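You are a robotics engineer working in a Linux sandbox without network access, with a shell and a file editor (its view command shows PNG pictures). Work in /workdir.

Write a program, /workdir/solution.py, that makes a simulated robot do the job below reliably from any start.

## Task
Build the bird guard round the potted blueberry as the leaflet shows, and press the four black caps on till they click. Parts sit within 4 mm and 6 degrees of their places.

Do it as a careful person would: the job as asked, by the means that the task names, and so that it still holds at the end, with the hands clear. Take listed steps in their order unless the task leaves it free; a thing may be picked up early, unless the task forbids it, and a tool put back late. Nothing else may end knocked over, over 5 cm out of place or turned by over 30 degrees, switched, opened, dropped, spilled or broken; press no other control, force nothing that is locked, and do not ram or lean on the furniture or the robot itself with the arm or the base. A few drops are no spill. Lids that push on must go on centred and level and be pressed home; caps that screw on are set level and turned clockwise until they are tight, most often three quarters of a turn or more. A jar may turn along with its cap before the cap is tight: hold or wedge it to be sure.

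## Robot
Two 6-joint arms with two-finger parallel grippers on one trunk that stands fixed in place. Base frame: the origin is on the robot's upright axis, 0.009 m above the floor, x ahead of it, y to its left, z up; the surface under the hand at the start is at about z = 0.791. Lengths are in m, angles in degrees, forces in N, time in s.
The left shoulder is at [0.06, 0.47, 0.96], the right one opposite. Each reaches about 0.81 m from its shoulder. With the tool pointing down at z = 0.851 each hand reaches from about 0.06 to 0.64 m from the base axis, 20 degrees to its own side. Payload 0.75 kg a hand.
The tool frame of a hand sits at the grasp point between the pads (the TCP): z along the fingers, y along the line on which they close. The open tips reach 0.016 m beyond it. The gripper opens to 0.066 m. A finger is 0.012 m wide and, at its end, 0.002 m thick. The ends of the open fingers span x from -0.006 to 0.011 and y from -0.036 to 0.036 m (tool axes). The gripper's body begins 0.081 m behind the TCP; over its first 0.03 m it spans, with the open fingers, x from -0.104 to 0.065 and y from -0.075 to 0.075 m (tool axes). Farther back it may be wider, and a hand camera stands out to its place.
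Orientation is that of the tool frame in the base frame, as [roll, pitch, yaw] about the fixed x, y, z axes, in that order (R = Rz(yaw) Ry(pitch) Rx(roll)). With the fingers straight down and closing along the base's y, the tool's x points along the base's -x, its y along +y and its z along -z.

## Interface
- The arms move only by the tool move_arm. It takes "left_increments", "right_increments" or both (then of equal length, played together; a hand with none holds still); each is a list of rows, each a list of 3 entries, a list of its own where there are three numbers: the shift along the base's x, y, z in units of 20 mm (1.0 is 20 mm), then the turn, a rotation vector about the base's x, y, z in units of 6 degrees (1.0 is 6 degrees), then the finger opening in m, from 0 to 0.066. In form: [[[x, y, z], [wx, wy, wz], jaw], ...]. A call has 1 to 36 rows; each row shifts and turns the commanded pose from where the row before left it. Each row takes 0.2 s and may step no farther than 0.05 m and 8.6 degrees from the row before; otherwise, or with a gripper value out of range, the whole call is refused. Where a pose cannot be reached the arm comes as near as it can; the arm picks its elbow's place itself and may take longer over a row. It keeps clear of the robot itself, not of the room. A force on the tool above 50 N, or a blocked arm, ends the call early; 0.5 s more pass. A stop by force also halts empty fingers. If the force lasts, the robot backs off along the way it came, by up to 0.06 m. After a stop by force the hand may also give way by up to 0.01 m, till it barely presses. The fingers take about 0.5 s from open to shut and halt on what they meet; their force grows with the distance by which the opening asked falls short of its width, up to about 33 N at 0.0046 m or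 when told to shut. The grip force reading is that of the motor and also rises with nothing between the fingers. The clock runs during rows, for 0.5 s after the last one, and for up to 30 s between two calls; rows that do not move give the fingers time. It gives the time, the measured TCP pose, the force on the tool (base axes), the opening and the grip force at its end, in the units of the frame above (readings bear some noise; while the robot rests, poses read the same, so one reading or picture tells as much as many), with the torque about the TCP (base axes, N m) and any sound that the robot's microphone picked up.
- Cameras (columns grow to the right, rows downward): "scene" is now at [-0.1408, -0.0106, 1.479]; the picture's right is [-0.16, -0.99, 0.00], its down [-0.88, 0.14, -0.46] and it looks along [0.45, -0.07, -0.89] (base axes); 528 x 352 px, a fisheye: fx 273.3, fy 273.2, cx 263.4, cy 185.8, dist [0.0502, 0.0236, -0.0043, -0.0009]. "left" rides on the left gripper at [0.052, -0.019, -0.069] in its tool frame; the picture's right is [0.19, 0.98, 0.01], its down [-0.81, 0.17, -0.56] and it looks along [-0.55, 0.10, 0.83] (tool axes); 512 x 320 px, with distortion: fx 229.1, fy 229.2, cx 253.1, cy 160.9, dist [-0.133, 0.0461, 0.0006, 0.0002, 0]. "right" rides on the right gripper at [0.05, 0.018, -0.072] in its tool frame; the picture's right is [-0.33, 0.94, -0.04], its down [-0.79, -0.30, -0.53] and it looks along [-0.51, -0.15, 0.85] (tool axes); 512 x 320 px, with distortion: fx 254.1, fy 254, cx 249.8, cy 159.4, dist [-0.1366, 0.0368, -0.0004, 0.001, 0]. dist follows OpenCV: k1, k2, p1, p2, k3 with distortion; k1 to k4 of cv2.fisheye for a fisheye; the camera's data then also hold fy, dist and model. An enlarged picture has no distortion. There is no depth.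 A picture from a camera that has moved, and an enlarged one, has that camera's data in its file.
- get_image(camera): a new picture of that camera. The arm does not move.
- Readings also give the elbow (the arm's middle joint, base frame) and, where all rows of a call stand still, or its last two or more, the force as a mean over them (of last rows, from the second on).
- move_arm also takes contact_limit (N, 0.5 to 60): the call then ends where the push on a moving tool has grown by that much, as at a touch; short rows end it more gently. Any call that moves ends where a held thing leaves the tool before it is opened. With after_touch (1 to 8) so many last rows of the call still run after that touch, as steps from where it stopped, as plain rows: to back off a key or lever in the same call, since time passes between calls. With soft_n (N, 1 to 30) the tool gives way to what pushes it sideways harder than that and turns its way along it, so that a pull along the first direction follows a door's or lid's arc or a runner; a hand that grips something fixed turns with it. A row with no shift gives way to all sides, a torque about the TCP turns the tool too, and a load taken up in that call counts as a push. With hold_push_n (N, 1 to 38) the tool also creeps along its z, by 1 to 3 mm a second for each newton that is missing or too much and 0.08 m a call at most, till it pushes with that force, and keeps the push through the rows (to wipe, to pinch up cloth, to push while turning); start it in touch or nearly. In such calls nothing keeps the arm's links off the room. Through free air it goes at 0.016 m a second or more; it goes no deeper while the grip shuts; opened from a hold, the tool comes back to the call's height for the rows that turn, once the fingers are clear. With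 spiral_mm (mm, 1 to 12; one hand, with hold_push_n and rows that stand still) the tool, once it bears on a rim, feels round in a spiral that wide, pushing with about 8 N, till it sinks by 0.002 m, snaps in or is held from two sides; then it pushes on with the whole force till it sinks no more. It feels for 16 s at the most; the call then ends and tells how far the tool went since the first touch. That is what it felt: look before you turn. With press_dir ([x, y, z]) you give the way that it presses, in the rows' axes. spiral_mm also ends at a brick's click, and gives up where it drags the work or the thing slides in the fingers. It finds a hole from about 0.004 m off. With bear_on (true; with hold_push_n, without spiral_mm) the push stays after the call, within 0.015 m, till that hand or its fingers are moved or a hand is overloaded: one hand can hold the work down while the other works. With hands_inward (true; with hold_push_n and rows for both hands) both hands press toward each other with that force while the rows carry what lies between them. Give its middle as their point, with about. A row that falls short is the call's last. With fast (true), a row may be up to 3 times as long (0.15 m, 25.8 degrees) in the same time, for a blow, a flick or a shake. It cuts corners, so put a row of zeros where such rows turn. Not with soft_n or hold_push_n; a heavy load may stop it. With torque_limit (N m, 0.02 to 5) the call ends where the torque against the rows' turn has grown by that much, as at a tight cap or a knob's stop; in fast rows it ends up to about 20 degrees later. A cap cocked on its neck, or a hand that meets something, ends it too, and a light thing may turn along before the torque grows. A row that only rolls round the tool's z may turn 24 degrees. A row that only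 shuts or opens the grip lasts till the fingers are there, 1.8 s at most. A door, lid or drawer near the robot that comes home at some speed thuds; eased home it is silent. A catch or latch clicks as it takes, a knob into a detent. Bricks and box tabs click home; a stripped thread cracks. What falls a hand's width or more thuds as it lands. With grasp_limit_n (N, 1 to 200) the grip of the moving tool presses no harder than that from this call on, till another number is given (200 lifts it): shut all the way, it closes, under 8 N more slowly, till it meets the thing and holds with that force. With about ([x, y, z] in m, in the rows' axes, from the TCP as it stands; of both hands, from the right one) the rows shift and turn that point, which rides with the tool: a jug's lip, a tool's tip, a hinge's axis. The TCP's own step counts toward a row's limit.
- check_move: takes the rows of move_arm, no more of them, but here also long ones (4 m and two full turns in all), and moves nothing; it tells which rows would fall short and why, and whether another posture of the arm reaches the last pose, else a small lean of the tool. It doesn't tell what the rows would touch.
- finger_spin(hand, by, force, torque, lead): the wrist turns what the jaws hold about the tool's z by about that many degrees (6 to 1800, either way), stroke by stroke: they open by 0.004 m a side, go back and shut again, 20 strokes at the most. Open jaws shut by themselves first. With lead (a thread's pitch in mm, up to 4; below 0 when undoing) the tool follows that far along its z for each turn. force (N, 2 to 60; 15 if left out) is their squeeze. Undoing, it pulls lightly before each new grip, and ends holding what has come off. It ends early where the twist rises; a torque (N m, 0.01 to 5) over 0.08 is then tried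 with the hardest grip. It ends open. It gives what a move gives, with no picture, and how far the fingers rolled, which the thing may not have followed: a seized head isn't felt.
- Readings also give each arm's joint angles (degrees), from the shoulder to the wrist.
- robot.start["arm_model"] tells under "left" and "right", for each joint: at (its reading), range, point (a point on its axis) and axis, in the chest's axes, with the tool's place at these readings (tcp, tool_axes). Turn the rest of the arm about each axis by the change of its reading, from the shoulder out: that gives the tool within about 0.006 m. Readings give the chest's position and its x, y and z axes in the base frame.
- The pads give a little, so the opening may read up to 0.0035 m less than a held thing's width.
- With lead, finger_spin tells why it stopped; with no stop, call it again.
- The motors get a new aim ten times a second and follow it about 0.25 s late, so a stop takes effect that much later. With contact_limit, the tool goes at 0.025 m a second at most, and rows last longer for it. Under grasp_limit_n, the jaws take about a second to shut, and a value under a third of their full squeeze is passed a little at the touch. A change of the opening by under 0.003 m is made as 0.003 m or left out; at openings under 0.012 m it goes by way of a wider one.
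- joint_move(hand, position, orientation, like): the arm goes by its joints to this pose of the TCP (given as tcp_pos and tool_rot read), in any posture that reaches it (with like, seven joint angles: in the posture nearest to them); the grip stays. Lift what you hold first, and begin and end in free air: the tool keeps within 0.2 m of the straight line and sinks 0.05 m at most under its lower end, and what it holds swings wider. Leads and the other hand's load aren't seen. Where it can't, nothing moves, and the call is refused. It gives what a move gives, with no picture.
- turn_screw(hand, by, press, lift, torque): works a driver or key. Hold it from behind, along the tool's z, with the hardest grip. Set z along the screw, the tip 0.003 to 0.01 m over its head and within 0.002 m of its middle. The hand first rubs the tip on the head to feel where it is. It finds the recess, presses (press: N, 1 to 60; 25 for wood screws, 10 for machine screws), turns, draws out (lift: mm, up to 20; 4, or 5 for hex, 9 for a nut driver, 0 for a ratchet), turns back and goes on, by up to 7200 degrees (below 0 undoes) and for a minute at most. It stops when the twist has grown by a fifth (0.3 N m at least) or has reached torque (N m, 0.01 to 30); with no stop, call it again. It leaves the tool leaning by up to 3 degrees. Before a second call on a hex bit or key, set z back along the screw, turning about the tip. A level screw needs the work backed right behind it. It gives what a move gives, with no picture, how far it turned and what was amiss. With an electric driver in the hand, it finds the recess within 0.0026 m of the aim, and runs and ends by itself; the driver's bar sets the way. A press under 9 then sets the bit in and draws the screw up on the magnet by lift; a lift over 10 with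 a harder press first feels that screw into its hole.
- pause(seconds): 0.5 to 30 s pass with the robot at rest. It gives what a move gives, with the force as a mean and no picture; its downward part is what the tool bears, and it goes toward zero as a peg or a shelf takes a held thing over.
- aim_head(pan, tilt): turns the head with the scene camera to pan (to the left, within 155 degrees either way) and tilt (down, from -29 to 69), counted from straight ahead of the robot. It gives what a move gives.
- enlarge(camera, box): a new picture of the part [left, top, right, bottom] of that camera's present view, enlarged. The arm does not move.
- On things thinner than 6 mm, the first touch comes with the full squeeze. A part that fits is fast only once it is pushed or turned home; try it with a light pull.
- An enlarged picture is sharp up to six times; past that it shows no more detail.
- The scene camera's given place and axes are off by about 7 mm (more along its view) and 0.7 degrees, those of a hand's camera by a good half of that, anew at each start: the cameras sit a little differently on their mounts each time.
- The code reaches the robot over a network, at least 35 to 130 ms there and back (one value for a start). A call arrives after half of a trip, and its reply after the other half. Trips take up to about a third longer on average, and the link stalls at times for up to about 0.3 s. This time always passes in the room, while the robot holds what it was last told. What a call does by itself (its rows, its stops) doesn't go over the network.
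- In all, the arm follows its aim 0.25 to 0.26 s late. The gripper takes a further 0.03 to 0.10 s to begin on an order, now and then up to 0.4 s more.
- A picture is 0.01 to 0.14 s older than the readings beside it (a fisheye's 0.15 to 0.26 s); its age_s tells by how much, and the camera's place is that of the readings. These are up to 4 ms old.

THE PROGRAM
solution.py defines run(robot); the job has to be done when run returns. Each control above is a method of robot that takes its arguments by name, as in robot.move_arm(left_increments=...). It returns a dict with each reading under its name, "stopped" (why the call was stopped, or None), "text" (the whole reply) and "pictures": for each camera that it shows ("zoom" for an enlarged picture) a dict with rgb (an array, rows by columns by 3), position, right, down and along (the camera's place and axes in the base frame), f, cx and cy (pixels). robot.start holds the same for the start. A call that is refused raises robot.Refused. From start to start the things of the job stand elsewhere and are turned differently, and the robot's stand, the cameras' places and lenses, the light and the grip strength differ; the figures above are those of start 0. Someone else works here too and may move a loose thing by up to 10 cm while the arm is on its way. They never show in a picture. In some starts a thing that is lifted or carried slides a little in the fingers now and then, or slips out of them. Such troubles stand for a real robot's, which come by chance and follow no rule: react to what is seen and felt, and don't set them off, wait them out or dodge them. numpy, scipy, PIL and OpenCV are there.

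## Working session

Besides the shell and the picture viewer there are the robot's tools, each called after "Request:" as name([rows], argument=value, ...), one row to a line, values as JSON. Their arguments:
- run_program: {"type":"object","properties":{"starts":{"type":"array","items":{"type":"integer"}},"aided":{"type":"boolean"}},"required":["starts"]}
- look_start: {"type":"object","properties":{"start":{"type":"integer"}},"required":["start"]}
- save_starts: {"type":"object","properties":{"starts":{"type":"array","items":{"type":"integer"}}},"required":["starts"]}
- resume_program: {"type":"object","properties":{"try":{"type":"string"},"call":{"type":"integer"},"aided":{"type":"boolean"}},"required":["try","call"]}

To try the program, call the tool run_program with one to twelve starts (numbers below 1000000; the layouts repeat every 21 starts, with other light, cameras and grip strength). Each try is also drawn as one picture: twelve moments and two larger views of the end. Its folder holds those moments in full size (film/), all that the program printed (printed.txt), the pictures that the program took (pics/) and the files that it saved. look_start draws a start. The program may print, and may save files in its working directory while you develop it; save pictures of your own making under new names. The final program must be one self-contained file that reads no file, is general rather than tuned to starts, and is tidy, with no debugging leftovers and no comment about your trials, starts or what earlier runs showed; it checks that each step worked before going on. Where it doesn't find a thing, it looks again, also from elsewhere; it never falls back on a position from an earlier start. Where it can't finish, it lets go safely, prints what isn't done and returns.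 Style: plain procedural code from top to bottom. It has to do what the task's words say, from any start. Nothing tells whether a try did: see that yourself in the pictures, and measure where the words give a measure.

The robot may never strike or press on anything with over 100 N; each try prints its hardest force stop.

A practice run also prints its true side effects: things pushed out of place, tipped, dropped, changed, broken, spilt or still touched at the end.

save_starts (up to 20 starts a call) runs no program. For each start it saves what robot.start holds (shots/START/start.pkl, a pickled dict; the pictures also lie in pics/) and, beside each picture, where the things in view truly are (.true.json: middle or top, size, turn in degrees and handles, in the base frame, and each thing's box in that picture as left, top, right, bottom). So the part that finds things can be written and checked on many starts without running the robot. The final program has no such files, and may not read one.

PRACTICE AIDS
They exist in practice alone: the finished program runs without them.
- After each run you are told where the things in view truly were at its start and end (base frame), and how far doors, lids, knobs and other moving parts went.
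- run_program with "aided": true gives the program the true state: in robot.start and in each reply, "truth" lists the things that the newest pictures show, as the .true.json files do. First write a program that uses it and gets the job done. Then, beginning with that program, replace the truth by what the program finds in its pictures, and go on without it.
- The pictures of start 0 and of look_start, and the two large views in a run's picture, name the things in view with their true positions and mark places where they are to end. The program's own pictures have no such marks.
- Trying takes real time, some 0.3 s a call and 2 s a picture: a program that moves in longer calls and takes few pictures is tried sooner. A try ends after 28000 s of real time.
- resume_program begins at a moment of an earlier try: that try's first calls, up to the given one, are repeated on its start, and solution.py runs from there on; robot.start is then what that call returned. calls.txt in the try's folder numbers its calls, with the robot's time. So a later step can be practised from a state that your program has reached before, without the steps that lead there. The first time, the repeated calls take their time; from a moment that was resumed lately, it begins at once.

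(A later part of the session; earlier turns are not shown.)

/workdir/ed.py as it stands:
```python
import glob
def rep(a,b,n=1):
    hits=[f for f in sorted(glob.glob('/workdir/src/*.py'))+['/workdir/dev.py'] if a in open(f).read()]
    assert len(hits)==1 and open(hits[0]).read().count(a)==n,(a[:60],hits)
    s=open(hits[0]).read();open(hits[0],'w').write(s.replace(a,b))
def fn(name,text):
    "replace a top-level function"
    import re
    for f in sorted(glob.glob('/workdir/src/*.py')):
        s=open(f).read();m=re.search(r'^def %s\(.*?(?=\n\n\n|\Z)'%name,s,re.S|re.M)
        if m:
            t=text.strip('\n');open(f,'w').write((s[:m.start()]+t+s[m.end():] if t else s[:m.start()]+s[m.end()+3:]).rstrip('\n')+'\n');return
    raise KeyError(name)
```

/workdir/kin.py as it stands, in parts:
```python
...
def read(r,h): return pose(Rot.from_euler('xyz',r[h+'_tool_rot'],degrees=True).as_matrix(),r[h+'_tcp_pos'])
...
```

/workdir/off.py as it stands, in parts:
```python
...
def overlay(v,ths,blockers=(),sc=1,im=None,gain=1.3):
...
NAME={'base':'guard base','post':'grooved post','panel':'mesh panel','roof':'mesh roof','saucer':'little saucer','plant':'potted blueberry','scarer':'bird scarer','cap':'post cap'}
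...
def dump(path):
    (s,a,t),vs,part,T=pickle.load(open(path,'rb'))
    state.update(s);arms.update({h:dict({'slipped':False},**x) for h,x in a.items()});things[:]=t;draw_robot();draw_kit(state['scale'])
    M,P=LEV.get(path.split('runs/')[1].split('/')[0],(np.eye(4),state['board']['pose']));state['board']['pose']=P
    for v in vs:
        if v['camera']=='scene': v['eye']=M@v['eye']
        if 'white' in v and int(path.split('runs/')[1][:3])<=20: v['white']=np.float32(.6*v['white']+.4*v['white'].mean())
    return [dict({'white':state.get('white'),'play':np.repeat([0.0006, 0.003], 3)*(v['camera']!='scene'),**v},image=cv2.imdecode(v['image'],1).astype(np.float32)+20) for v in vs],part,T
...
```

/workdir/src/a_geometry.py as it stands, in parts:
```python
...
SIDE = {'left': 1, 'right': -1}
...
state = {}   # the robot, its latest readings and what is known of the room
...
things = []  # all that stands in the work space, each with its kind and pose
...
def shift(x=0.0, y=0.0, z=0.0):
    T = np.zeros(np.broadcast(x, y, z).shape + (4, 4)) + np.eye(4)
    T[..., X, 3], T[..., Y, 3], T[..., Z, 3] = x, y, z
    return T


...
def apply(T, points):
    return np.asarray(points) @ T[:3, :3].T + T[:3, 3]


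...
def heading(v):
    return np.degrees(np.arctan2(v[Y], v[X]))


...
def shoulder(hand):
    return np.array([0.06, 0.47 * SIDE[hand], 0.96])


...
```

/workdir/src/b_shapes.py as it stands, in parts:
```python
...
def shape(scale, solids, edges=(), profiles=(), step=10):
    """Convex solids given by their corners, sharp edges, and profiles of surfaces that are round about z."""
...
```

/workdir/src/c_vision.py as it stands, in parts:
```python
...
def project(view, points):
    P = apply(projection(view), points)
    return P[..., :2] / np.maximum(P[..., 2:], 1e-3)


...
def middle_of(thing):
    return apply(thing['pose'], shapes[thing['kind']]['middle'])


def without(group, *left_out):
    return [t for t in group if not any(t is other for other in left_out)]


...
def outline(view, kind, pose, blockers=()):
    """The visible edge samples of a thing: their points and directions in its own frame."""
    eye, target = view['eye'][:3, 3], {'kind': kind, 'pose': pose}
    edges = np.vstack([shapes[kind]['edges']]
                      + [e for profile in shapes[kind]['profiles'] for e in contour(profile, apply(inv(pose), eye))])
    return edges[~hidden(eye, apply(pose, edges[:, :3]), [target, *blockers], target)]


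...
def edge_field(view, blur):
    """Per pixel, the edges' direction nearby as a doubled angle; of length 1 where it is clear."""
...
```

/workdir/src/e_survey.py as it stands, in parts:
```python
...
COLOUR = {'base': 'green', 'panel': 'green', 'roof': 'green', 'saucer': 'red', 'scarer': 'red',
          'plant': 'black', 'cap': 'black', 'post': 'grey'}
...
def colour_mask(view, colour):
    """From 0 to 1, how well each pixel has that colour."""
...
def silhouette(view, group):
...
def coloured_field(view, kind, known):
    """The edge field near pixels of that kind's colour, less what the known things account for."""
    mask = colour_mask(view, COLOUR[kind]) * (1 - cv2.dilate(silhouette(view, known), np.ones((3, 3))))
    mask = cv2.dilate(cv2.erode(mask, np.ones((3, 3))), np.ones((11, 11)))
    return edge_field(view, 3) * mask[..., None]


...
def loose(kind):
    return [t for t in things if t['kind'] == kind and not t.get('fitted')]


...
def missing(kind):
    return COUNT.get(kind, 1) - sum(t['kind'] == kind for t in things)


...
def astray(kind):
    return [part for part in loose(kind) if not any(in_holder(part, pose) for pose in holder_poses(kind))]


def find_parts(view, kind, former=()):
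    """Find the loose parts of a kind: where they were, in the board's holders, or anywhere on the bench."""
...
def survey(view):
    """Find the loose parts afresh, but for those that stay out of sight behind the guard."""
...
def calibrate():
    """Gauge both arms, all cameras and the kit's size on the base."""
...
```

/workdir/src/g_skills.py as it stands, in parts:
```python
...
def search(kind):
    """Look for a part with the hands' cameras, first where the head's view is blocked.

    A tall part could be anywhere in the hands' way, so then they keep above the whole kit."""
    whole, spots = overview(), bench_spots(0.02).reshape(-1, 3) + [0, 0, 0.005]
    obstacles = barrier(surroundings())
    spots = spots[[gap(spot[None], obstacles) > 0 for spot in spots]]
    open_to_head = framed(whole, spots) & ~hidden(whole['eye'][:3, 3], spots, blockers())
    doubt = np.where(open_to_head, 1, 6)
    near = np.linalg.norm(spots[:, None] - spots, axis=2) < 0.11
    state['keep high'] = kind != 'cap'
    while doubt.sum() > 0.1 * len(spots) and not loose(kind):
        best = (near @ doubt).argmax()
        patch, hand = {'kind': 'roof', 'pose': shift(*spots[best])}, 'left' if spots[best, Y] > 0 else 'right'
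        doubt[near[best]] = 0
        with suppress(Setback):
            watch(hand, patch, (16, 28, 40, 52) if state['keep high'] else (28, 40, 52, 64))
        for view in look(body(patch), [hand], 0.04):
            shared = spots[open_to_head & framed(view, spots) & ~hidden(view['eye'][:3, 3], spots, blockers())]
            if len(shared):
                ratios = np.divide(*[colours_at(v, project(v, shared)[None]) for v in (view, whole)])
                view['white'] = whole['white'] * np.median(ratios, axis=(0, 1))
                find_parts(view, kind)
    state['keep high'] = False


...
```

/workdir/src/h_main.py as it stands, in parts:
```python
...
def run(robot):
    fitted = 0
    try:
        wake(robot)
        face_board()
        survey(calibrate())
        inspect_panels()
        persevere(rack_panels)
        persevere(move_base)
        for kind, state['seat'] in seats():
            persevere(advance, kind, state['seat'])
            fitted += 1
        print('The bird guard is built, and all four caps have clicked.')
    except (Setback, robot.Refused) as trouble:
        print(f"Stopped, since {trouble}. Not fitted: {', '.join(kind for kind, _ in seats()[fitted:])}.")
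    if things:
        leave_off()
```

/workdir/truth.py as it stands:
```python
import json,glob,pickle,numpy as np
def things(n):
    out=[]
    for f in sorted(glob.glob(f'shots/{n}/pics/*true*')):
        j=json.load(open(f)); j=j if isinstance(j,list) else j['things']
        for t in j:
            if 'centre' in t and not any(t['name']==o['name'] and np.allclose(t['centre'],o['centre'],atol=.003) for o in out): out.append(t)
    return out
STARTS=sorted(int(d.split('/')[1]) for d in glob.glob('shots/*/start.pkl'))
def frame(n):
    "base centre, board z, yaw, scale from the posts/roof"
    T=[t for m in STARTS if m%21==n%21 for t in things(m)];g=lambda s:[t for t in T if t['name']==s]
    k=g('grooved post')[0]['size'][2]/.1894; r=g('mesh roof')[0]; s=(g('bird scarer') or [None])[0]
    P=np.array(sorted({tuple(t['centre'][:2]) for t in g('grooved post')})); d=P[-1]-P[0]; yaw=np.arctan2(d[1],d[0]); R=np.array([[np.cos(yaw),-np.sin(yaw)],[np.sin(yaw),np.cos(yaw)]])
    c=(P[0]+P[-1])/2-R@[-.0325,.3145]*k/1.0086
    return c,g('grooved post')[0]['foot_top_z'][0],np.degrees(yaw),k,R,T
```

```bash
cd /workdir; cat tr.py; python3 tr.py 027 113 'mesh panel' 0 420 | cut -c1-220 | head -30; sed -n '/^FOLD/,$p' src/e_survey.py | sed -n '1,/^def face_board/p' | head -230
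```

```text
"tr.py run start name : history of truth for a thing's kind"
import pickle,sys,glob,numpy as np
run,n,name=sys.argv[1:4];seen=[]
a,b=map(int,sys.argv[4:6]) if len(sys.argv)>4 else (0,9999)
for f in sorted(glob.glob(f'runs/{run}_start{n}/o/*.pkl')):
    c=int(f.split('/')[-1][:4])
    if a<=c<=b:
      for t in pickle.load(open(f,'rb'))[3]:
        if name in t['name'] and 'centre' in t:
            key=np.r_[t['centre'],t.get('tilt',0)/2000]
            if t['centre'][2]<float(sys.argv[6] if len(sys.argv)>6 else 9) and not any(np.abs(key-s).max()<.003 for s in seen): seen.append(key);print(c,t['centre'],t['yaw'],t.get('tilt'))
67 [0.618, 0.165, 0.89] -91.0 2
67 [0.566, 0.167, 0.89] -91.0 0
67 [0.5, 0.184, 0.89] -84.0 4
67 [0.468, 0.169, 0.89] -91.0 2
170 [0.57, 0.167, 0.89] -91.0 4
170 [0.523, 0.187, 0.874] -91.0 40
303 [0.468, 0.169, 0.924] -91.0 3
308 [0.338, 0.082, 0.988] -90.0 0
319 [0.575, -0.055, 1.1] -100.0 0
327 [0.58, -0.054, 1.057] -100.0 0
332 [0.578, -0.057, 0.923] -100.0 0
345 [0.569, 0.166, 0.924] -91.0 3
350 [0.336, 0.0, 1.05] -90.0 0
350 [0.546, 0.186, 0.85] -91.0 77
362 [0.494, -0.114, 1.101] 170.0 0
373 [0.496, -0.112, 1.056] 170.0 0
373 [0.578, -0.054, 0.923] -100.0 0
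377 [0.497, -0.114, 0.923] 170.0 0
395 [0.621, 0.164, 0.926] -91.0 3
401 [0.522, 0.03, 1.102] -10.0 0
401 [0.405, 0.19, 0.831] -93.0 100
408 [0.519, 0.028, 1.055] -10.0 0
414 [0.521, 0.028, 0.923] -11.0 0
FOLD = {'base': 90, 'post': 90, 'roof': 90, 'panel': 180, 'scarer': 60}  # the turn after which a part looks the same


def colour_mask(view, colour):
    """From 0 to 1, how well each pixel has that colour."""
    if colour not in view:
        r, g, b = cv2.split(np.log(cv2.blur(view['image'], (3, 3)) / view['white']))
        light, hue = (r + g + b) / 3, np.maximum(abs(r - g), abs(b - g))
        fits = {'green': (g - r - 0.04) / 0.1, 'grey': np.minimum((0.14 - hue) / 0.06, (-0.4 - light) / 0.3),
                'red': (r - g - 0.16) / 0.1, 'black': np.minimum((0.2 - hue) / 0.08, (-0.8 - light) / 0.3)}
        view.update({name: np.clip(fit, 0, 1) for name, fit in fits.items()})
    return view[colour]


def silhouette(view, group):
    mask = np.zeros(view['image'].shape[:2], np.uint8)
    for thing in group:
        for corners in shapes[thing['kind']]['corners']:
            P = apply(projection(view) @ thing['pose'], corners)
            if P[:, Z].min() > 0.005:
                cv2.fillConvexPoly(mask, cv2.convexHull(np.int32((P[:, :2] / P[:, 2:]).round())), 1)
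    return mask


def coloured_field(view, kind, known):
    """The edge field near pixels of that kind's colour, less what the known things account for."""
    mask = colour_mask(view, COLOUR[kind]) * (1 - cv2.dilate(silhouette(view, known), np.ones((3, 3))))
    mask = cv2.dilate(cv2.erode(mask, np.ones((3, 3))), np.ones((11, 11)))
    return edge_field(view, 3) * mask[..., None]


def likeness(view, pose, hiding):
    """How exactly a cap's outline lies on edges, and whether it is grey, darker than the ground and lit from above."""
    cap, eye = {'kind': 'cap', 'pose': pose}, view['eye'][:3, 3]
    _, _, miss, weight = edge_equations(view, cap, hiding, 2)
    exact = np.sum(np.sign(weight) * np.exp(-np.square(miss))) / max(len(miss), 25)
    pixels, normals, _ = draw_edges(view, pose, outline(view, 'cap', pose))
    sides = np.float32([pixels + 3 * normals, pixels - 3 * normals])
    rim = np.diff(cv2.remap(silhouette(view, [cap]), sides, None, cv2.INTER_NEAREST).astype(int), axis=0)
    light = np.log(colours_at(view, sides)) @ [2, 0, -1]
    darker = -(rim * np.clip(np.diff(light, axis=0) / 0.2, -1, 1)).sum() / (np.abs(rim).sum() + 1)
    points = shapes['cap']['skin'][shapes['cap']['skin'][:, Z] > 0.001]
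    normals = unit(points - np.minimum(points, mm(19.5)) * [0, 0, 1]) @ pose[:3, :3].T
    points = apply(pose, points)
    seen = (normals @ unit(eye - points[0]) > 0.45) & ~hidden(eye, points, hiding)
    if seen.sum() < 8:
        return 0
    pixels = np.float32(project(view, points[seen]))[None]
    shading = np.cov(np.log(colours_at(view, pixels)[0]).mean(1), normals[seen] @ [-0.3, 0, 1]) + 0.006 * np.eye(2)
    lit = shading[0, 1] / np.sqrt(shading[0, 0] * shading[1, 1])
    grey = cv2.remap(colour_mask(view, 'grey'), pixels, None, cv2.INTER_LINEAR).mean() if 'white' in view else 1
    return 0.455 * exact + 0.195 * darker + 0.15 * lit + 0.3 * (grey - 1)


def patches(batches, size):
    """Split each batch of poses into groups that lie close enough together to be seen alike."""
    for poses in filter(len, batches):
        keys = (poses[:, :2, 3] - poses[:, :2, 3].min(0)) // size @ [100, 1]
        yield from (poses[keys == key] for key in np.unique(keys))


def sweep(view, field, kind, batches, count):
    """The likeliest of many poses, which come in batches that are turned alike."""
    found, scores = [np.zeros((0, 4, 4))], [[]]
    for poses in patches(batches, 0.1 if kind in ('saucer', 'plant', 'cap') else 0.4):
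        typical = shift(*(poses[:, :3, 3].mean(0) - poses[len(poses) // 2, :3, 3])) @ poses[len(poses) // 2]
        edges = chance.permutation(outline(view, kind, typical))
        for samples, keep in ((28, len(poses) // 15 + 20), (250, 20)):
            score = agreement(view, field, edges[:samples], typical, poses) / (len(edges[:samples]) + 20)
            best = np.argsort(-score)[:keep]
            poses, score = poses[best], score[best]
        found.append(poses)
        scores.append(score)
    poses = np.concatenate(found)[np.argsort(-np.concatenate(scores))]
    distinct = []
    while len(poses) and len(distinct) < count:
        distinct.append(poses[0])
        poses = poses[(np.linalg.norm(poses[:, :3, 3] - poses[0, :3, 3], axis=1) > 0.007)
                      | (np.abs(poses[:, :3, :3] - poses[0, :3, :3]).max((1, 2)) > 0.35)]
    return distinct


def mm(length):
    """A length of the kit, from its drawing."""
    return np.multiply(length, state['scale'])


def guard():
    """The base and what has been built on it."""
    return [t for t in things if t.get('fitted')]


def loose(kind):
    return [t for t in things if t['kind'] == kind and not t.get('fitted')]


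def holder(part):
    return next((hand for hand, arm in arms.items() if arm['held'] is part), None)


def relief(trim=2):
    """A map in cells of 2 mm of the height of all that a part can lie on, trimmed all round by so many cells."""
    heights = np.full((900, 900), state['board']['pose'][Z, 3] - mm(BOARD_THICK), np.float32)
    solids = [apply(t['pose'], corners) for t in things for corners in shapes[t['kind']]['corners']
              if t['kind'] in FLAT and not holder(t)]
    for corners in sorted(solids, key=lambda c: c[:, Z].max()):
        cv2.fillConvexPoly(heights, cv2.convexHull(cell(corners)), corners[:, Z].max())
    return cv2.erode(heights, np.ones((2 * trim + 1,) * 2))


def cell(points):
    return np.clip(np.int32(points[..., :2] * 500 + 450), 0, 899)


def height_at(heights, points):
    cells = cell(points)
    return heights[cells[..., Y], cells[..., X]]


def resting(kind, stance, spots, heights):
    """The poses of a part that is lowered in this stance onto these spots."""
    centred = shift(*-apply(stance, shapes[kind]['middle'])) @ stance
    points = apply(centred, shapes[kind]['skin'][::len(shapes[kind]['skin']) // 80 + 1])
    floor = height_at(heights, np.float32(spots[:, None, :2]) + np.float32(points[:, :2]))
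    return shift(*spots[:, :2].T, (floor - points[:, Z]).max(1)) @ centred


def bench_spots(step):
    """A grid of places all over the board and the bench round it."""
    x, y = np.meshgrid(np.arange(-0.22, 0.3, step), np.arange(-0.47, 0.52, step))
    return apply(state['board']['pose'], np.dstack([x, y, 0 * x]))


def stances(kind):
    """The ways in which a part can stand."""
    return turn(Z, np.arange(0, FOLD.get(kind, 1), 15 if kind == 'post' else 4))


def lying(tilts, step):
    tilt, yaw = grid(tilts, np.arange(0, 360, step))
    return turn(Z, yaw) @ turn(Y, tilt)


def find_base(view):
    spots = shift(*grid(0.5 + span(0.2, 0.005), span(0.3, 0.005), [state['board height']]))
    guesses = sweep(view, coloured_field(view, 'base', []), 'base', (spots @ turn(Z, a) for a in span(44, 4)), 3)
    return best_match([view], 'base', guesses, leeway(8, 8, 0.3, 2), [])


def find_board(view, gauged=None):
    """Find the base and correct the scene camera by it, to level or to its gauged pose. Then find the board."""
    pose, _ = find_base(view)
    base = {'kind': 'base', 'pose': best_match([view], 'base', [pose], leeway(3, 3, 1, 1), [])[0], 'fitted': True}
    fit([view], [([base], leeway(15, 15, 2, 2))], [], (4, 3, 2, 2, 2, 2))
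    if rate([view], 'base', base['pose'][None], 1, [])[0] < 0.55:
        raise Setback('the base was not found')
    pose = upright(base['pose']) if gauged is None else gauged
    view['eye'], base['pose'] = pose @ inv(base['pose']) @ view['eye'], pose
    spots = shift(*pose[:3, 3]) @ shift(*grid(span(0.13, 0.004), span(0.13, 0.004)))
    guesses = sweep(view, edge_field(view, 3), 'board', (spots @ turn(Z, a) for a in span(16, 1)), 4)
    pose, score = best_match([view], 'board', guesses, leeway(3, 0, 0, 0.5), [base])
    if score < 0.3:
        raise Setback('the board was not found')
    state['head error'] = view['eye'] @ inv(given_pose(state['lens']['scene']))
    state['board'], state['board height'] = {'kind': 'board', 'pose': pose}, pose[Z, 3]
    state['room'] = [{'kind': 'stand', 'pose': np.eye(4)}, {'kind': 'bench', 'pose': pose}]
    things[:] = [base, state['board']]


def cap_spots(view, count):
    """The grey places at which the outline of a cap shows most clearly."""
    spots, middle = bench_spots(0.002), shapes['cap']['middle']
    spots[..., Z] = height_at(relief(), spots) + mm(13)
    mask = colour_mask(view, 'grey') * (1 - silhouette(view, [t for t in blockers() if t['kind'] not in FLAT]))
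    spots = spots[cv2.blur(cv2.remap(mask, np.float32(project(view, spots)), None, cv2.INTER_LINEAR), (9, 9)) > 0.5]
    batches = (shift(*spots.T) @ stance @ shift(*-middle) for stance in lying([0, *FALLEN['cap']], 15)[23:])
    distinct = []
    for pose in sweep(view, edge_field(view, 2), 'cap', batches, 30 * count):
        if all(np.linalg.norm(apply(pose, middle) - other) > 0.02 for other in distinct):
            distinct.append(apply(pose, middle))
    return distinct[:count]


def cap_near(view, spot, reach, hiding):
    """The best match for a cap that stands, lies or leans near this spot. It must also fill its outline."""
    eye, middle, found = view['eye'][:3, 3], shapes['cap']['middle'], []
    spots = shift(*spot) @ shift(*grid(span(reach, 0.0015), span(reach, 0.0015)))
    for family, count, handicap in ((stances('cap'), 1, 0.02), (lying(FALLEN['cap'], 12), 6, 0),
                                    (lying([62, 108], 12), 5, 0.07), (turn(Y, [180]), 1, 0.04)):
        for guess in sweep(view, edge_field(view, 1), 'cap', (spots @ s @ shift(*-middle) for s in family), count):
            pose, score = best_match([view], 'cap', [guess], leeway(1, 0.3, 2, 5), hiding)
            found.append((pose, 0.35 * score + likeness(view, pose, hiding) - handicap))
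    pose, score = max(found, key=lambda result: result[1])
    along_ray = span(0.03, 0.001)[:, None] * unit(eye - apply(pose, middle))
    points = body({'kind': 'cap', 'pose': pose}) + along_ray[:, None]
    free = (points[..., Z] > height_at(relief(), points)).all(1)
    return shift(*along_ray[free.argmax()]) @ pose, score


def vacant(kind, pose):
    """Whether no known part of this kind is there already."""
    middle = apply(pose, shapes[kind]['middle'])
    return all(np.linalg.norm(middle - middle_of(t)) > 0.018 for t in things if t['kind'] == kind)


def has_room(kind, pose):
    """Whether a part could be there, next to the known things."""
    others = barrier(without(things, state['board']))
    return vacant(kind, pose) and gap(body({'kind': kind, 'pose': pose}), others) > -0.004


def credit(kind, pose, score):
    """A match counts for less each time that a part was sought there in vain."""
    middle = apply(pose, shapes[kind]['middle'])
    return score - 0.07 * sum(np.linalg.norm(middle - vain) < 0.015 for vain in state['in vain'])


def find_caps(view, former):
    """Find the loose caps; the longer one is missed, the less sure a match need be."""
    spots = [apply(pose, shapes['cap']['middle']) for pose in former] + cap_spots(view, 12)
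    found = [cap_near(view, spot, 0.0075, blockers()) for spot in spots]
    enough = 0.6 - 0.04 * min(state['searches'], 4)
    for pose, score in sorted(found, key=lambda result: -credit('cap', *result)):
        if missing('cap') and credit('cap', pose, score) > enough and has_room('cap', pose):
            things.append({'kind': 'cap', 'pose': pose, 'score': score})


def missing(kind):
    return COUNT.get(kind, 1) - sum(t['kind'] == kind for t in things)
```

```bash
cd /workdir; ls -d runs/0{19,2}*_start* | wc -l; for f in $(grep -l 'held thing left' runs/*/log.txt); do echo $f $(grep -B14 -m1 'held thing left' $f | grep -oE 'took [a-z]+ [a-z]+' | tail -1); done; sed -n '/^def missing/,/^def face_board/p' src/e_survey.py; sed -n 1,12p src/e_survey.py
```

```text
74
runs/016_start2/log.txt took right post
runs/019_start3/log.txt took left cap
runs/021_start34/log.txt took left post
runs/021_start35/log.txt took right plant
runs/021_start46/log.txt took left cap
runs/023_start46/log.txt took left post
runs/027_start96/log.txt took left panel
def missing(kind):
    return COUNT.get(kind, 1) - sum(t['kind'] == kind for t in things)


def holder_poses(kind):
    yaws = range(0, FOLD[kind], 15) if kind == 'scarer' else [0]
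    return [state['board']['pose'] @ shift(*mm(at)) @ turn(Z, yaw) for at in HOLDERS.get(kind, []) for yaw in yaws]


def stands_at(part, pose):
    """Whether a part is about upright in that place, or above it."""
    miss = (part['pose'] - pose)[:3, 3]
    return np.linalg.norm(miss[:2]) < 0.015 and miss[Z] > -0.01 and lean(part['pose']) < 30


def in_holder(part, pose):
    return np.all(np.abs(apply(inv(pose), part['pose'][:3, 3])) < [0.005, 0.03, 0.01]) and lean(part['pose']) < 30


def astray(kind):
    return [part for part in loose(kind) if not any(in_holder(part, pose) for pose in holder_poses(kind))]


def find_parts(view, kind, former=()):
    """Find the loose parts of a kind: where they were, in the board's holders, or anywhere on the bench."""
    if kind == 'cap':
        return find_caps(view, former)
    likely = [(pose, 0) for pose in former] + [(pose, 0.1) for pose in holder_poses(kind)]
    spots, heights = bench_spots(0.004).reshape(-1, 3), relief()
    spots = spots[framed(view, spots)]

    def rated(guess, bonus=0):
        pose, score = match_standing([view], kind, guess, blockers())
        return pose, credit(kind, pose, score + bonus)

    for _ in range(missing(kind)):
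        found = [(None, SURE[kind] + 0.05)] + [rated(guess, bonus) for guess, bonus in likely if vacant(kind, guess)]
        for family, good in ((stances(kind), 0.72), (lying(FALLEN.get(kind, []), 4), found[0][1])):
            if max(score for _, score in found) <= good:
                field = coloured_field(view, kind, without(things, state['board']))
                guesses = sweep(view, field, kind, (resting(kind, stance, spots, heights) for stance in family), 5)
                found += [rated(guess) for guess in guesses if has_room(kind, guess)]
        pose, score = max(found, key=lambda result: result[1])
        if pose is None:
            return
        things.append({'kind': kind, 'pose': pose, 'score': score})


def survey(view):
    """Find the loose parts afresh, but for those that stay out of sight behind the guard."""
    former = [t for t in without(things, state['board'], *guard()) if not t.get('clicked')
              and (t.get('lost') or np.mean(hidden(view['eye'][:3, 3], body(t), guard())) < 0.5)]
    things[:] = without(things, *former)
    state['in vain'] += [middle_of(t) for t in former if t.get('lost')]
    for kind in ('saucer', 'plant', 'roof', 'post', 'panel', 'scarer', 'cap'):
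        find_parts(view, kind, [t['pose'] for t in former if t['kind'] == kind])


def match_standing(views, kind, guess, hiding):
    """The best match for a part that stands or lies by itself about there. A panel may rock on its foot."""
    if kind == 'panel':
        freedom = np.diag([0.001, 0.003, 0.0004, 0.002, 0.04, 0.015]) @ np.kron(np.eye(2), guess[:3, :3].T)
        return best_match(views, kind, [guess], freedom, hiding, guess[:3, 3])
    freedom = leeway(2.5, *{'cap': (1, 5, 8), 'post': (0.5, 0.3, 6)}.get(kind, (0.7, 0.3, 2)))
    return best_match(views, kind, [guess], freedom, hiding)


# ---------------------------------------------------------------- calibration

def sight_base(hand):
    """The base's pose in the frame of the hand's camera, or None."""
    base = things[0]
    view = snap(hand, body(base), 0.035)
    if view is None:
        return None
    eye = view['eye']
    ray = turn(X, 15)
    about_ray = eye @ ray @ turn(Z, span(9, 3)) @ inv(eye @ ray)
    a, b, c = grid(span(8, 0.4), span(8, 0.4), span(0.016, 0.016))
    across_ray = eye @ turn(X, a) @ turn(Y, b) @ shift(z=c) @ inv(eye)
    guesses = sweep(view, edge_field(view, 3), 'base', (across_ray @ pose for pose in about_ray @ base['pose']), 2)
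    view['play'] = 0
    seen = {'kind': 'base', 'pose': best_match([view], 'base', guesses, leeway(4, 4, 1.5, 1.5), arm_things(hand))[0]}
    fit([view], [([seen], leeway(20, 20, 5, 5))], arm_things(hand))
    return inv(eye) @ seen['pose'] if rate([view], 'base', seen['pose'][None], 1, arm_things(hand))[0] > 0.45 else None


def tour(hand, count):
    """Sight the base from postures that differ as much as they can."""
    target = middle_of(things[0])
    bearing = heading(target - shoulder(hand))
    choice = viewpoints(hand, target, bearing + span(75, 25), (15, 28, 40, 52, 62), (0.27, 0.31, 0.39, 0.47),
                        span(120, 40))
    obstacles = barrier(surroundings() + arm_things(OTHER[hand]))
    choice = np.array([q for q in choice if gap(cloud(arm_things(hand, q, OPEN)), obstacles) > 0.02])
    scaled = np.c_[choice * [2, 3, 2, 1, 1.5, 0.6], 900 * np.linalg.norm(forward(hand, choice)[:, :3, 3] - target, axis=1)]
    chosen = [chance.integers(len(choice))]
    while len(chosen) < count:
        chosen.append(np.linalg.norm(scaled[:, None] - scaled[chosen], axis=2).min(1).argmax())
    sightings = []
    while chosen:
        nearest = min(chosen, key=lambda i: stride(hand, arms[hand]['q'], choice[i]))
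        chosen.remove(nearest)
        with suppress(Setback):
            travel(hand, choice[nearest], OPEN)
            seen = sight_base(hand)
            if seen is not None:
                sightings.append((hand, arms[hand]['read'], seen))
    rest(hand)
    return sightings


def solve_calibration(sightings):
    """Set the joint offsets, flex and mounts that explain the sightings; give the base's pose and scale."""
    per_arm = np.r_[1, 1, 1, 3, 3, 4, 0, 0.08, 0.1, 0.5, 0.5, 0, [0.003] * 3, [0.005] * 6, 0.008, 0.008, 0]
    spread = np.r_[per_arm, per_arm, 0.03, 0.03, 0.03, 0.03, 0.04]

    def adopt(x):
        x = x * spread
        for (hand, arm), own in zip(arms.items(), (x[:24], x[24:48])):
            arm.update(offsets=own[:6], flex=own[6:12], mount=nudge(arm['given mount'], own[12:18]),
                       shoulder=nudge(shift(*shoulder(hand)), own[18:]))
        return nudge(things[0]['pose'], [*x[48:51], 0, 0, x[51]]), 1 + x[52]

    def misses(x):
        base, growth = adopt(x)
        rows = []
        for hand, q, seen in sightings:
            eye = forward(hand, q + reading_error(hand, q)) @ arms[hand]['mount']
            rows.append(between(base, eye @ shift(*(growth - 1) * seen[:3, 3]) @ seen) / np.repeat([0.0005, 0.003], 3))
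        return np.r_[np.ravel(rows), x]

    solution = least_squares(misses, least_squares(misses, np.zeros(len(spread))).x, loss='soft_l1', f_scale=2)
    if np.median(np.abs(solution.fun)) > 2:
        raise Setback('the views of the base do not agree')
    return adopt(solution.x)


def face_board():
# ---------------------------------------------------------------- finding the parts

COLOUR = {'base': 'green', 'panel': 'green', 'roof': 'green', 'saucer': 'red', 'scarer': 'red',
          'plant': 'black', 'cap': 'black', 'post': 'grey'}
FLAT = 'board', 'base', 'roof'  # things that a part can lie on
FALLEN = {'post': [90], 'cap': [83], 'scarer': [70]}  # how far a part tilts when it lies on its side
COUNT = {'post': 4, 'panel': 4, 'cap': 4}
SURE = {'base': 0.5, 'saucer': 0.55, 'plant': 0.5, 'post': 0.45, 'panel': 0.45, 'roof': 0.45, 'cap': 0.5, 'scarer': 0.4}
FOLD = {'base': 90, 'post': 90, 'roof': 90, 'panel': 180, 'scarer': 60}  # the turn after which a part looks the same


def colour_mask(view, colour):
```

```bash
cd /workdir; cat t74.py | head -50; python3 - <<'EOF'
exec(open('/workdir/off.py').read())
vs,_,T=dump('runs/027_start113/o/0067_survey.pkl');v=vs[0]
ps=loose('panel');c=dict(ps[0],pose=shift(.53,.17,.82))
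p=project(v,middle_of(c)).astype(int)
a=overlay(v,ps,things)[p[1]-170:p[1]+170,p[0]-170:p[0]+170]
b=cv2.imread('runs/027_start113/o/0072_panel.jpg');print(b.shape,v['image'].shape)
a=cv2.resize(a,(500,500));b=cv2.resize(b,None,fx=500/b.shape[0],fy=500/b.shape[0])
cv2.imwrite('v/a.jpg',np.hstack([a,b[:,b.shape[1]//3:]]))
EOF
```

```text
"survey + inspect"
exec(open('off.py').read())
if sys.argv[1]=='0':
  ims=[]
  for n in('0298','0364'):
    vs,part,T=dump('runs/024_start67/o/%s_panel.pkl'%n)
    top=apply(part['pose'],[0,0,.14]);h=min(holder_poses('panel'),key=lambda p:np.linalg.norm(p[:2,3]-top[:2]));part['pose']=h
    match(part,vs);ims+=[overlay(v,[part],blockers(),1.3*440/max(v['image'].shape)) for v in vs[:2]];print([u for u in T if u['name']==NAME['panel']][:4])
  cv2.imwrite('v/a.jpg',tile(ims,2))
for d in sorted(glob.glob('runs/02[34]_start*'))[int(sys.argv[1])::2]:
    (v,),_,T=dump(sorted(glob.glob(d+'/o/*survey.pkl'))[0]);del things[2:];t0=time.time();survey(v);W=list(things);t1=time.time()-t0
    print(d[5:],*['%s%d'%(t['kind'][:2],100*t['score'])+('' if any(u['name']==NAME[t['kind']] and np.linalg.norm(middle_of(t)-u['centre'])<.014 for u in T) else '*') for t in W[2:]],'%.0fs'%t1)
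    vs,_,T=dump(sorted(glob.glob(d+'/o/*panel.pkl'))[0]);things[:]=W;state['board']=W[1];out=[]
    for p in sorted(loose('panel'),key=lambda p:p['pose'][0,3]):
        with suppress(Setback): match(p,vs)
        m=middle_of(p);u=min([u for u in T if u['name']==NAME['panel']],key=lambda u:np.linalg.norm(m-u['centre']));out.append('%s %.1f/%d%s'%((1000*(m-u['centre'])).round().astype(int),lean(p['pose']),u['tilt'],'L'*int(p['lost'])))
    print('    ',*out,len(astray('panel')),flush=True)
(528, 1564, 3) (940, 1540, 3)
```

View /workdir/v/a.jpg

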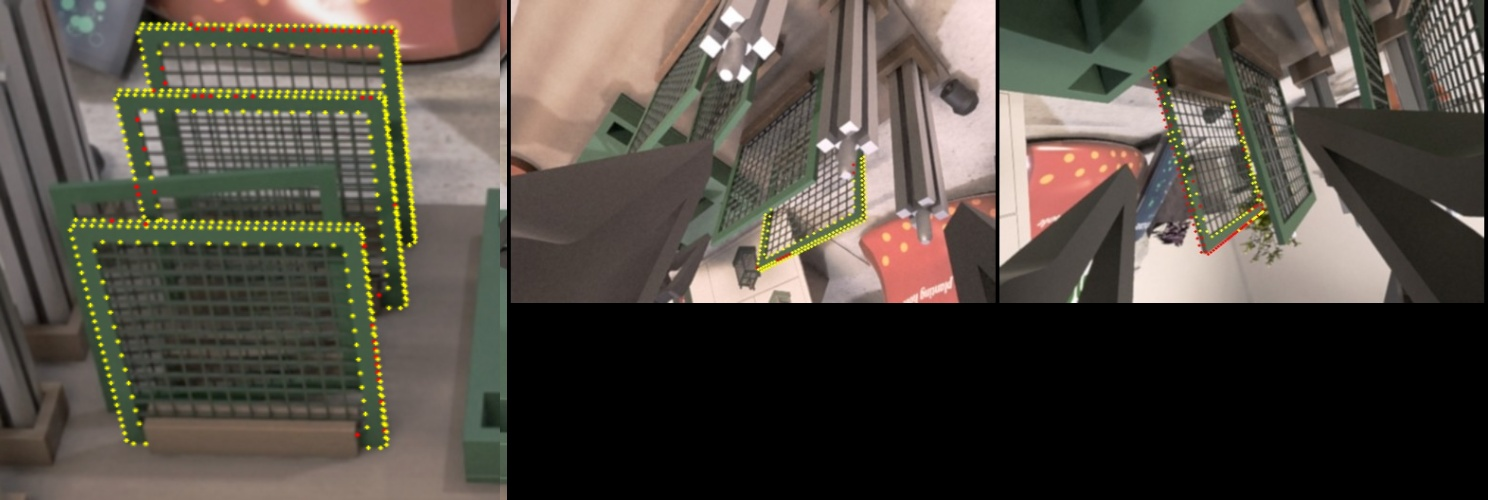

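```bash
cd /workdir; sed -n '/^def outline/,/^def fit/p' src/c_vision.py | head -130; sed -n '/^def agreement/,$p' src/c_vision.py | head -70
```

```text
def outline(view, kind, pose, blockers=()):
    """The visible edge samples of a thing: their points and directions in its own frame."""
    eye, target = view['eye'][:3, 3], {'kind': kind, 'pose': pose}
    edges = np.vstack([shapes[kind]['edges']]
                      + [e for profile in shapes[kind]['profiles'] for e in contour(profile, apply(inv(pose), eye))])
    return edges[~hidden(eye, apply(pose, edges[:, :3]), [target, *blockers], target)]


def draw_edges(view, pose, edges):
    """Where edge samples fall in a view, their normals there, and which of them lie inside it."""
    points = apply(pose, edges[:, :3])
    pixels = project(view, points)
    normals = unit(project(view, apply(pose, edges[:, :3] + 1e-4 * edges[:, 3:])) - pixels)[:, ::-1] * [1, -1]
    return pixels, normals, framed(view, points)


# ---------------------------------------------------------------- matching shapes to pictures

def edge_field(view, blur):
    """Per pixel, the edges' direction nearby as a doubled angle; of length 1 where it is clear."""
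    if 'edges' not in view:
        image = np.log(view['image'])
        gx, gy = cv2.Scharr(image, -1, 1, 0) / 32, cv2.Scharr(image, -1, 0, 1) / 32
        mean = np.full(3, 1 / 3, np.float32)
        field = np.dstack([(gx * gx - gy * gy) @ mean, 2 * (gx * gy) @ mean, (gx * gx + gy * gy) @ mean])
        floor = max(0.012 ** 2, 6 * np.percentile(field[::3, ::3, 2], 35))
        view['edges'] = field / (field[..., 2:] + np.float32(3 * floor))
    if blur not in view:
        field = cv2.GaussianBlur(view['edges'], (0, 0), blur)
        view[blur] = field[..., :2] / (field[..., 2:] * 0.8 + 0.2)
    return view[blur]


def agreement(view, field, edges, pose, poses):
    """Summed over the edge samples, how well they lie on the field's edges, for poses turned about like pose."""
    _, n, _ = draw_edges(view, pose, edges)
    doubled = np.float32([n[:, X] ** 2 - n[:, Y] ** 2, 2 * n[:, X] * n[:, Y]]).T.ravel()
    points = np.float32(np.c_[edges[:, :3], np.ones(len(edges))].T)
    sums = []
    for part in np.array_split(poses, len(poses) // 2000 + 1):
        P = (np.float32(projection(view) @ part).reshape(-1, 4) @ points).reshape(len(part), 3, -1)
        depth = np.maximum(P[:, Z], 1e-3)
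        found = cv2.remap(field, P[:, X] / depth, P[:, Y] / depth, cv2.INTER_LINEAR)
        sums.append(found.reshape(len(part), -1) @ doubled)
    return np.concatenate(sums)


def rate(views, kind, poses, blur, blockers):
    """The mean agreement for each of several poses near the first one."""
    total, count = np.zeros(len(poses)), 0
    for view in views:
        edges = outline(view, kind, poses[0], blockers)
        edges = edges[draw_edges(view, poses[0], edges)[2]]
        if len(edges):
            total += agreement(view, edge_field(view, blur), edges, poses[0], poses)
            count += len(edges)
    return total / max(count, 25)


def scatter(poses, freedom, about, count):
    """The poses, followed by random ones near them; each row of freedom is a typical step about that point."""
    steps = chance.normal(size=(count, len(freedom))) @ freedom
    moves = shift(*(about + steps[:, :3]).T)
    moves[:, :3, :3] = Rotation.from_rotvec(steps[:, 3:]).as_matrix()
    return np.concatenate([poses, moves @ shift(*-about) @ poses[np.arange(count) % len(poses)]])


def home_in(views, kind, pose, freedom, blockers, about):
    """The pose that agrees best with the views, by a random search from coarse to fine."""
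    poses = pose[None]
    for size, blur, count, keep in ((1, 3, 1500, 40), (0.3, 2, 1000, 25), (0.12, 1, 700, 8), (0.04, 1, 300, 1)):
        poses = scatter(poses, size * freedom, about, count)
        poses = poses[np.argsort(-rate(views, kind, poses, blur, blockers))[:keep]]
    return poses[0]


def nearest_edges(view, pixels, normals, reach):
    """Along each normal: the offset to the likeliest edge within reach, and its weight."""
    offsets = span(reach + 1.5, 0.5)
    colours = 0
    for along in range(-2, 3):
        middles = pixels + along * normals[:, ::-1] * [1, -1]
        colours = colours + colours_at(view, middles[:, None] + normals[:, None] * offsets[:, None])
    slope = np.sqrt((((colours[:, 2:] - colours[:, :-2]) / colours.mean(1, keepdims=True)) ** 2).mean(2))
    a, b, c = slope[:, :-2], slope[:, 1:-1], slope[:, 2:]
    peak = (b >= a) & (b > c) & (b > 0.012)
    where = np.where(peak, offsets[2:-2] + 0.25 * (a - c) / np.minimum(a - 2 * b + c, -1e-9), 0)
    weight = np.minimum(b / 0.06, 1) * peak
    best = np.arange(len(pixels)), (weight * np.exp(-1.4 * (where / reach) ** 2)).argmax(1)
    return where[best], weight[best]


def edge_equations(view, thing, blockers, reach):
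    """For the thing's visible edge samples: place, pixels moved per metre, offset to the edge seen, and weight."""
    edges = outline(view, thing['kind'], thing['pose'], without(blockers, thing))
    pixels, normals, inside = draw_edges(view, thing['pose'], edges)
    points, pixels, normals = apply(thing['pose'], edges[inside, :3]), pixels[inside], normals[inside]
    M = projection(view)
    slope = (normals @ M[:2, :3] - (normals * pixels).sum(1)[:, None] * M[Z, :3]) / apply(M, points)[:, 2:]
    return points, slope, *(nearest_edges(view, pixels, normals, reach) if len(points) else ([], []))


def fit(views, groups, blockers, reaches=(3, 2, 2), expected=None):
def agreement(view, field, edges, pose, poses):
    """Summed over the edge samples, how well they lie on the field's edges, for poses turned about like pose."""
    _, n, _ = draw_edges(view, pose, edges)
    doubled = np.float32([n[:, X] ** 2 - n[:, Y] ** 2, 2 * n[:, X] * n[:, Y]]).T.ravel()
    points = np.float32(np.c_[edges[:, :3], np.ones(len(edges))].T)
    sums = []
    for part in np.array_split(poses, len(poses) // 2000 + 1):
        P = (np.float32(projection(view) @ part).reshape(-1, 4) @ points).reshape(len(part), 3, -1)
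        depth = np.maximum(P[:, Z], 1e-3)
        found = cv2.remap(field, P[:, X] / depth, P[:, Y] / depth, cv2.INTER_LINEAR)
        sums.append(found.reshape(len(part), -1) @ doubled)
    return np.concatenate(sums)


def rate(views, kind, poses, blur, blockers):
    """The mean agreement for each of several poses near the first one."""
    total, count = np.zeros(len(poses)), 0
    for view in views:
        edges = outline(view, kind, poses[0], blockers)
        edges = edges[draw_edges(view, poses[0], edges)[2]]
        if len(edges):
            total += agreement(view, edge_field(view, blur), edges, poses[0], poses)
            count += len(edges)
    return total / max(count, 25)


def scatter(poses, freedom, about, count):
    """The poses, followed by random ones near them; each row of freedom is a typical step about that point."""
    steps = chance.normal(size=(count, len(freedom))) @ freedom
    moves = shift(*(about + steps[:, :3]).T)
    moves[:, :3, :3] = Rotation.from_rotvec(steps[:, 3:]).as_matrix()
    return np.concatenate([poses, moves @ shift(*-about) @ poses[np.arange(count) % len(poses)]])


def home_in(views, kind, pose, freedom, blockers, about):
    """The pose that agrees best with the views, by a random search from coarse to fine."""
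    poses = pose[None]
    for size, blur, count, keep in ((1, 3, 1500, 40), (0.3, 2, 1000, 25), (0.12, 1, 700, 8), (0.04, 1, 300, 1)):
        poses = scatter(poses, size * freedom, about, count)
        poses = poses[np.argsort(-rate(views, kind, poses, blur, blockers))[:keep]]
    return poses[0]


def nearest_edges(view, pixels, normals, reach):
    """Along each normal: the offset to the likeliest edge within reach, and its weight."""
    offsets = span(reach + 1.5, 0.5)
    colours = 0
    for along in range(-2, 3):
        middles = pixels + along * normals[:, ::-1] * [1, -1]
        colours = colours + colours_at(view, middles[:, None] + normals[:, None] * offsets[:, None])
    slope = np.sqrt((((colours[:, 2:] - colours[:, :-2]) / colours.mean(1, keepdims=True)) ** 2).mean(2))
    a, b, c = slope[:, :-2], slope[:, 1:-1], slope[:, 2:]
    peak = (b >= a) & (b > c) & (b > 0.012)
    where = np.where(peak, offsets[2:-2] + 0.25 * (a - c) / np.minimum(a - 2 * b + c, -1e-9), 0)
    weight = np.minimum(b / 0.06, 1) * peak
    best = np.arange(len(pixels)), (weight * np.exp(-1.4 * (where / reach) ** 2)).argmax(1)
    return where[best], weight[best]


def edge_equations(view, thing, blockers, reach):
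    """For the thing's visible edge samples: place, pixels moved per metre, offset to the edge seen, and weight."""
    edges = outline(view, thing['kind'], thing['pose'], without(blockers, thing))
    pixels, normals, inside = draw_edges(view, thing['pose'], edges)
    points, pixels, normals = apply(thing['pose'], edges[inside, :3]), pixels[inside], normals[inside]
    M = projection(view)
    slope = (normals @ M[:2, :3] - (normals * pixels).sum(1)[:, None] * M[Z, :3]) / apply(M, points)[:, 2:]
    return points, slope, *(nearest_edges(view, pixels, normals, reach) if len(points) else ([], []))


def fit(views, groups, blockers, reaches=(3, 2, 2), expected=None):
```

```bash
cd /workdir; python3 - <<'EOF'
from ed import *
fn('coloured_field','''def coloured_field(view, kind, known):
    """The edge field near pixels of that kind's colour, less what the known things account for.

    A panel's mesh accounts for nothing, since another part may show before it or through it."""
    explained = silhouette(view, [t for t in known if t['kind'] != 'panel'])
    for panel in (t for t in known if t['kind'] == 'panel'):
        edges = outline(view, 'panel', panel['pose'], without(known, panel))
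        ends = [project(view, apply(panel['pose'], edges[:, :3] + reach * edges[:, 3:])) for reach in (-0.005, 0.005)]
        cv2.polylines(explained, np.int32(np.stack(ends, 1).round()), False, 1, 2)
    mask = cv2.dilate(cv2.erode(colour_mask(view, COLOUR[kind]) * (1 - cv2.dilate(explained, None)), None), np.ones((11, 11)))
    return edge_field(view, 3) * mask[..., None]
''')
EOF
cat > t79.py <<'EOF'
exec(open('off.py').read())
for d in sorted(glob.glob('runs/02[34567]_start*'))[int(sys.argv[1])::2]:
    fs=sorted(glob.glob(d+'/o/*survey.pkl'))
    if not fs: continue
    (v,),_,T=dump(fs[0])
    U=[u for u in T if u['name']==NAME['panel']]
    if len(sys.argv)>2 and np.ptp([u['yaw'] for u in U])<1.5: continue
    things[:]=[t for t in things if t['kind'] not in('panel','cap','scarer')];t0=time.time();find_parts(v,'panel');t1=time.time()-t0
    print(d[5:],*['%s%d'%(t['kind'][:2],100*t['score'])+str(min((1000*(middle_of(t)-u['centre']) for u in U),key=np.linalg.norm).round().astype(int)) for t in loose('panel')],len(astray('panel')),'%.0fs'%t1,flush=True)
EOF
python3 t79.py 0 1 > /tmp/a0 & python3 t79.py 1 1 > /tmp/a1; wait; cat /tmp/a0 /tmp/a1
```

```text
023_start21 pa80[-1  1  2] pa79[1 0 2] pa76[0 0 2] pa78[0 0 2] 1 10s
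025_start83 pa79[ 7 -1  1] pa82[13 -1  1] pa86[ 6 -1  1] pa83[ 6 -3  1] 0 0s
026_start84 pa82[1 0 1] pa75[ 1 -1  1] pa83[2 0 1] pa80[ 1 -1  1] 1 6s
027_start113 pa86[ 3 -1  0] pa79[ 2 -1  0] pa89[1 0 0] pa58[4 1 0] 1 4s
023_start41 pa76[ 8 -2  0] pa78[14 -2 -1] pa86[ 7 -1 -1] pa83[ 7 -3 -1] 0 1s
024_start42 pa80[0 0 1] pa81[1 0 1] pa86[0 0 1] pa83[ 0 -1  1] 1 10s
027_start104 pa79[7 0 0] pa80[14 -1  0] pa87[ 7 -2  0] pa92[7 0 0] 0 1s
```

```bash
cd /workdir; python3 - <<'EOF'
from ed import *
rep('''    state['keep high'] = kind != 'cap'
    while doubt.sum() > 0.1 * len(spots) and not loose(kind):''','''    state['keep high'], sought = kind != 'cap', missing(kind)
    while doubt.sum() > 0.1 * len(spots) and missing(kind) == sought:''')
rep('''        survey(calibrate())
''','''        survey(calibrate())
        for kind in filter(missing, ('plant', 'post', 'panel')):
            search(kind)
''')
EOF
python3 - <<'EOF'
exec(open('/workdir/off.py').read())
fs=sorted(glob.glob('runs/024_start55/o/*survey.pkl'));print(fs)
(v,),_,T=dump(fs[0])
for c in loose('cap'): print(middle_of(c)*1000,c['score'],heading(c['pose'][:3,2]),[np.linalg.norm(middle_of(c)-shoulder(h))*1000 for h in SIDE])
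print([u['centre'] for u in T if u['name']=='post cap'])
cv2.imwrite('v/a.jpg',cv2.resize(overlay(v,loose('cap'),things),None,fx=.7,fy=.7))
for n in range(0,100):
    try: s=frame(n)[-1]
    except Exception as e: continue
    d=[round(min(np.linalg.norm(u['centre']-shoulder(h)) for h in SIDE)*1000) for u in s if u['name']=='post cap']
    if d and max(d)>730: print(n,n%21,max(d))
EOF
```

```text
['runs/024_start55/o/0065_survey.pkl', 'runs/024_start55/o/0601_survey.pkl', 'runs/024_start55/o/0607_survey.pkl', 'runs/024_start55/o/0613_survey.pkl', 'runs/024_start55/o/0619_survey.pkl', 'runs/024_start55/o/0625_survey.pkl', 'runs/024_start55/o/0643_survey.pkl', 'runs/024_start55/o/0649_survey.pkl', 'runs/024_start55/o/0682_survey.pkl', 'runs/024_start55/o/0688_survey.pkl', 'runs/024_start55/o/0727_survey.pkl', 'runs/024_start55/o/0733_survey.pkl', 'runs/024_start55/o/0751_survey.pkl', 'runs/024_start55/o/0757_survey.pkl']
[407.87  52.73 820.5 ] 0.9337267346091576 38.80617383292499 [np.float64(560.881954150145), np.float64(643.2094540725179)]
[441.68 274.26 808.58] 0.8277426398260685 -143.11255484743944 [np.float64(454.8875949507166), np.float64(850.0226550636597)]
[319.01 176.97 808.55] 0.7768239368417826 8.192647685393018 [np.float64(419.3896018231975), np.float64(713.1553471767972)]
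[726.    26.46 808.72] 0.7272142399112262 60.09064277544932 [np.float64(814.3528977717717), np.float64(844.3385221828864)]
[[0.408, 0.057, 0.82], [0.443, 0.281, 0.808], [0.319, 0.181, 0.808], [0.408, 0.057, 0.82], [0.443, 0.281, 0.808], [0.319, 0.181, 0.808], [0.408, 0.057, 0.82], [0.443, 0.281, 0.808], [0.319, 0.181, 0.808], [0.727, 0.034, 0.808], [0.408, 0.057, 0.82], [0.443, 0.281, 0.808], [0.319, 0.181, 0.808], [0.408, 0.057, 0.82], [0.443, 0.281, 0.808], [0.319, 0.181, 0.808], [0.408, 0.057, 0.82], [0.443, 0.281, 0.808], [0.319, 0.181, 0.808]]
1 1 736
13 13 814
22 1 736
34 13 814
43 1 736
55 13 814
64 1 736
76 13 814
85 1 736
97 13 814
```

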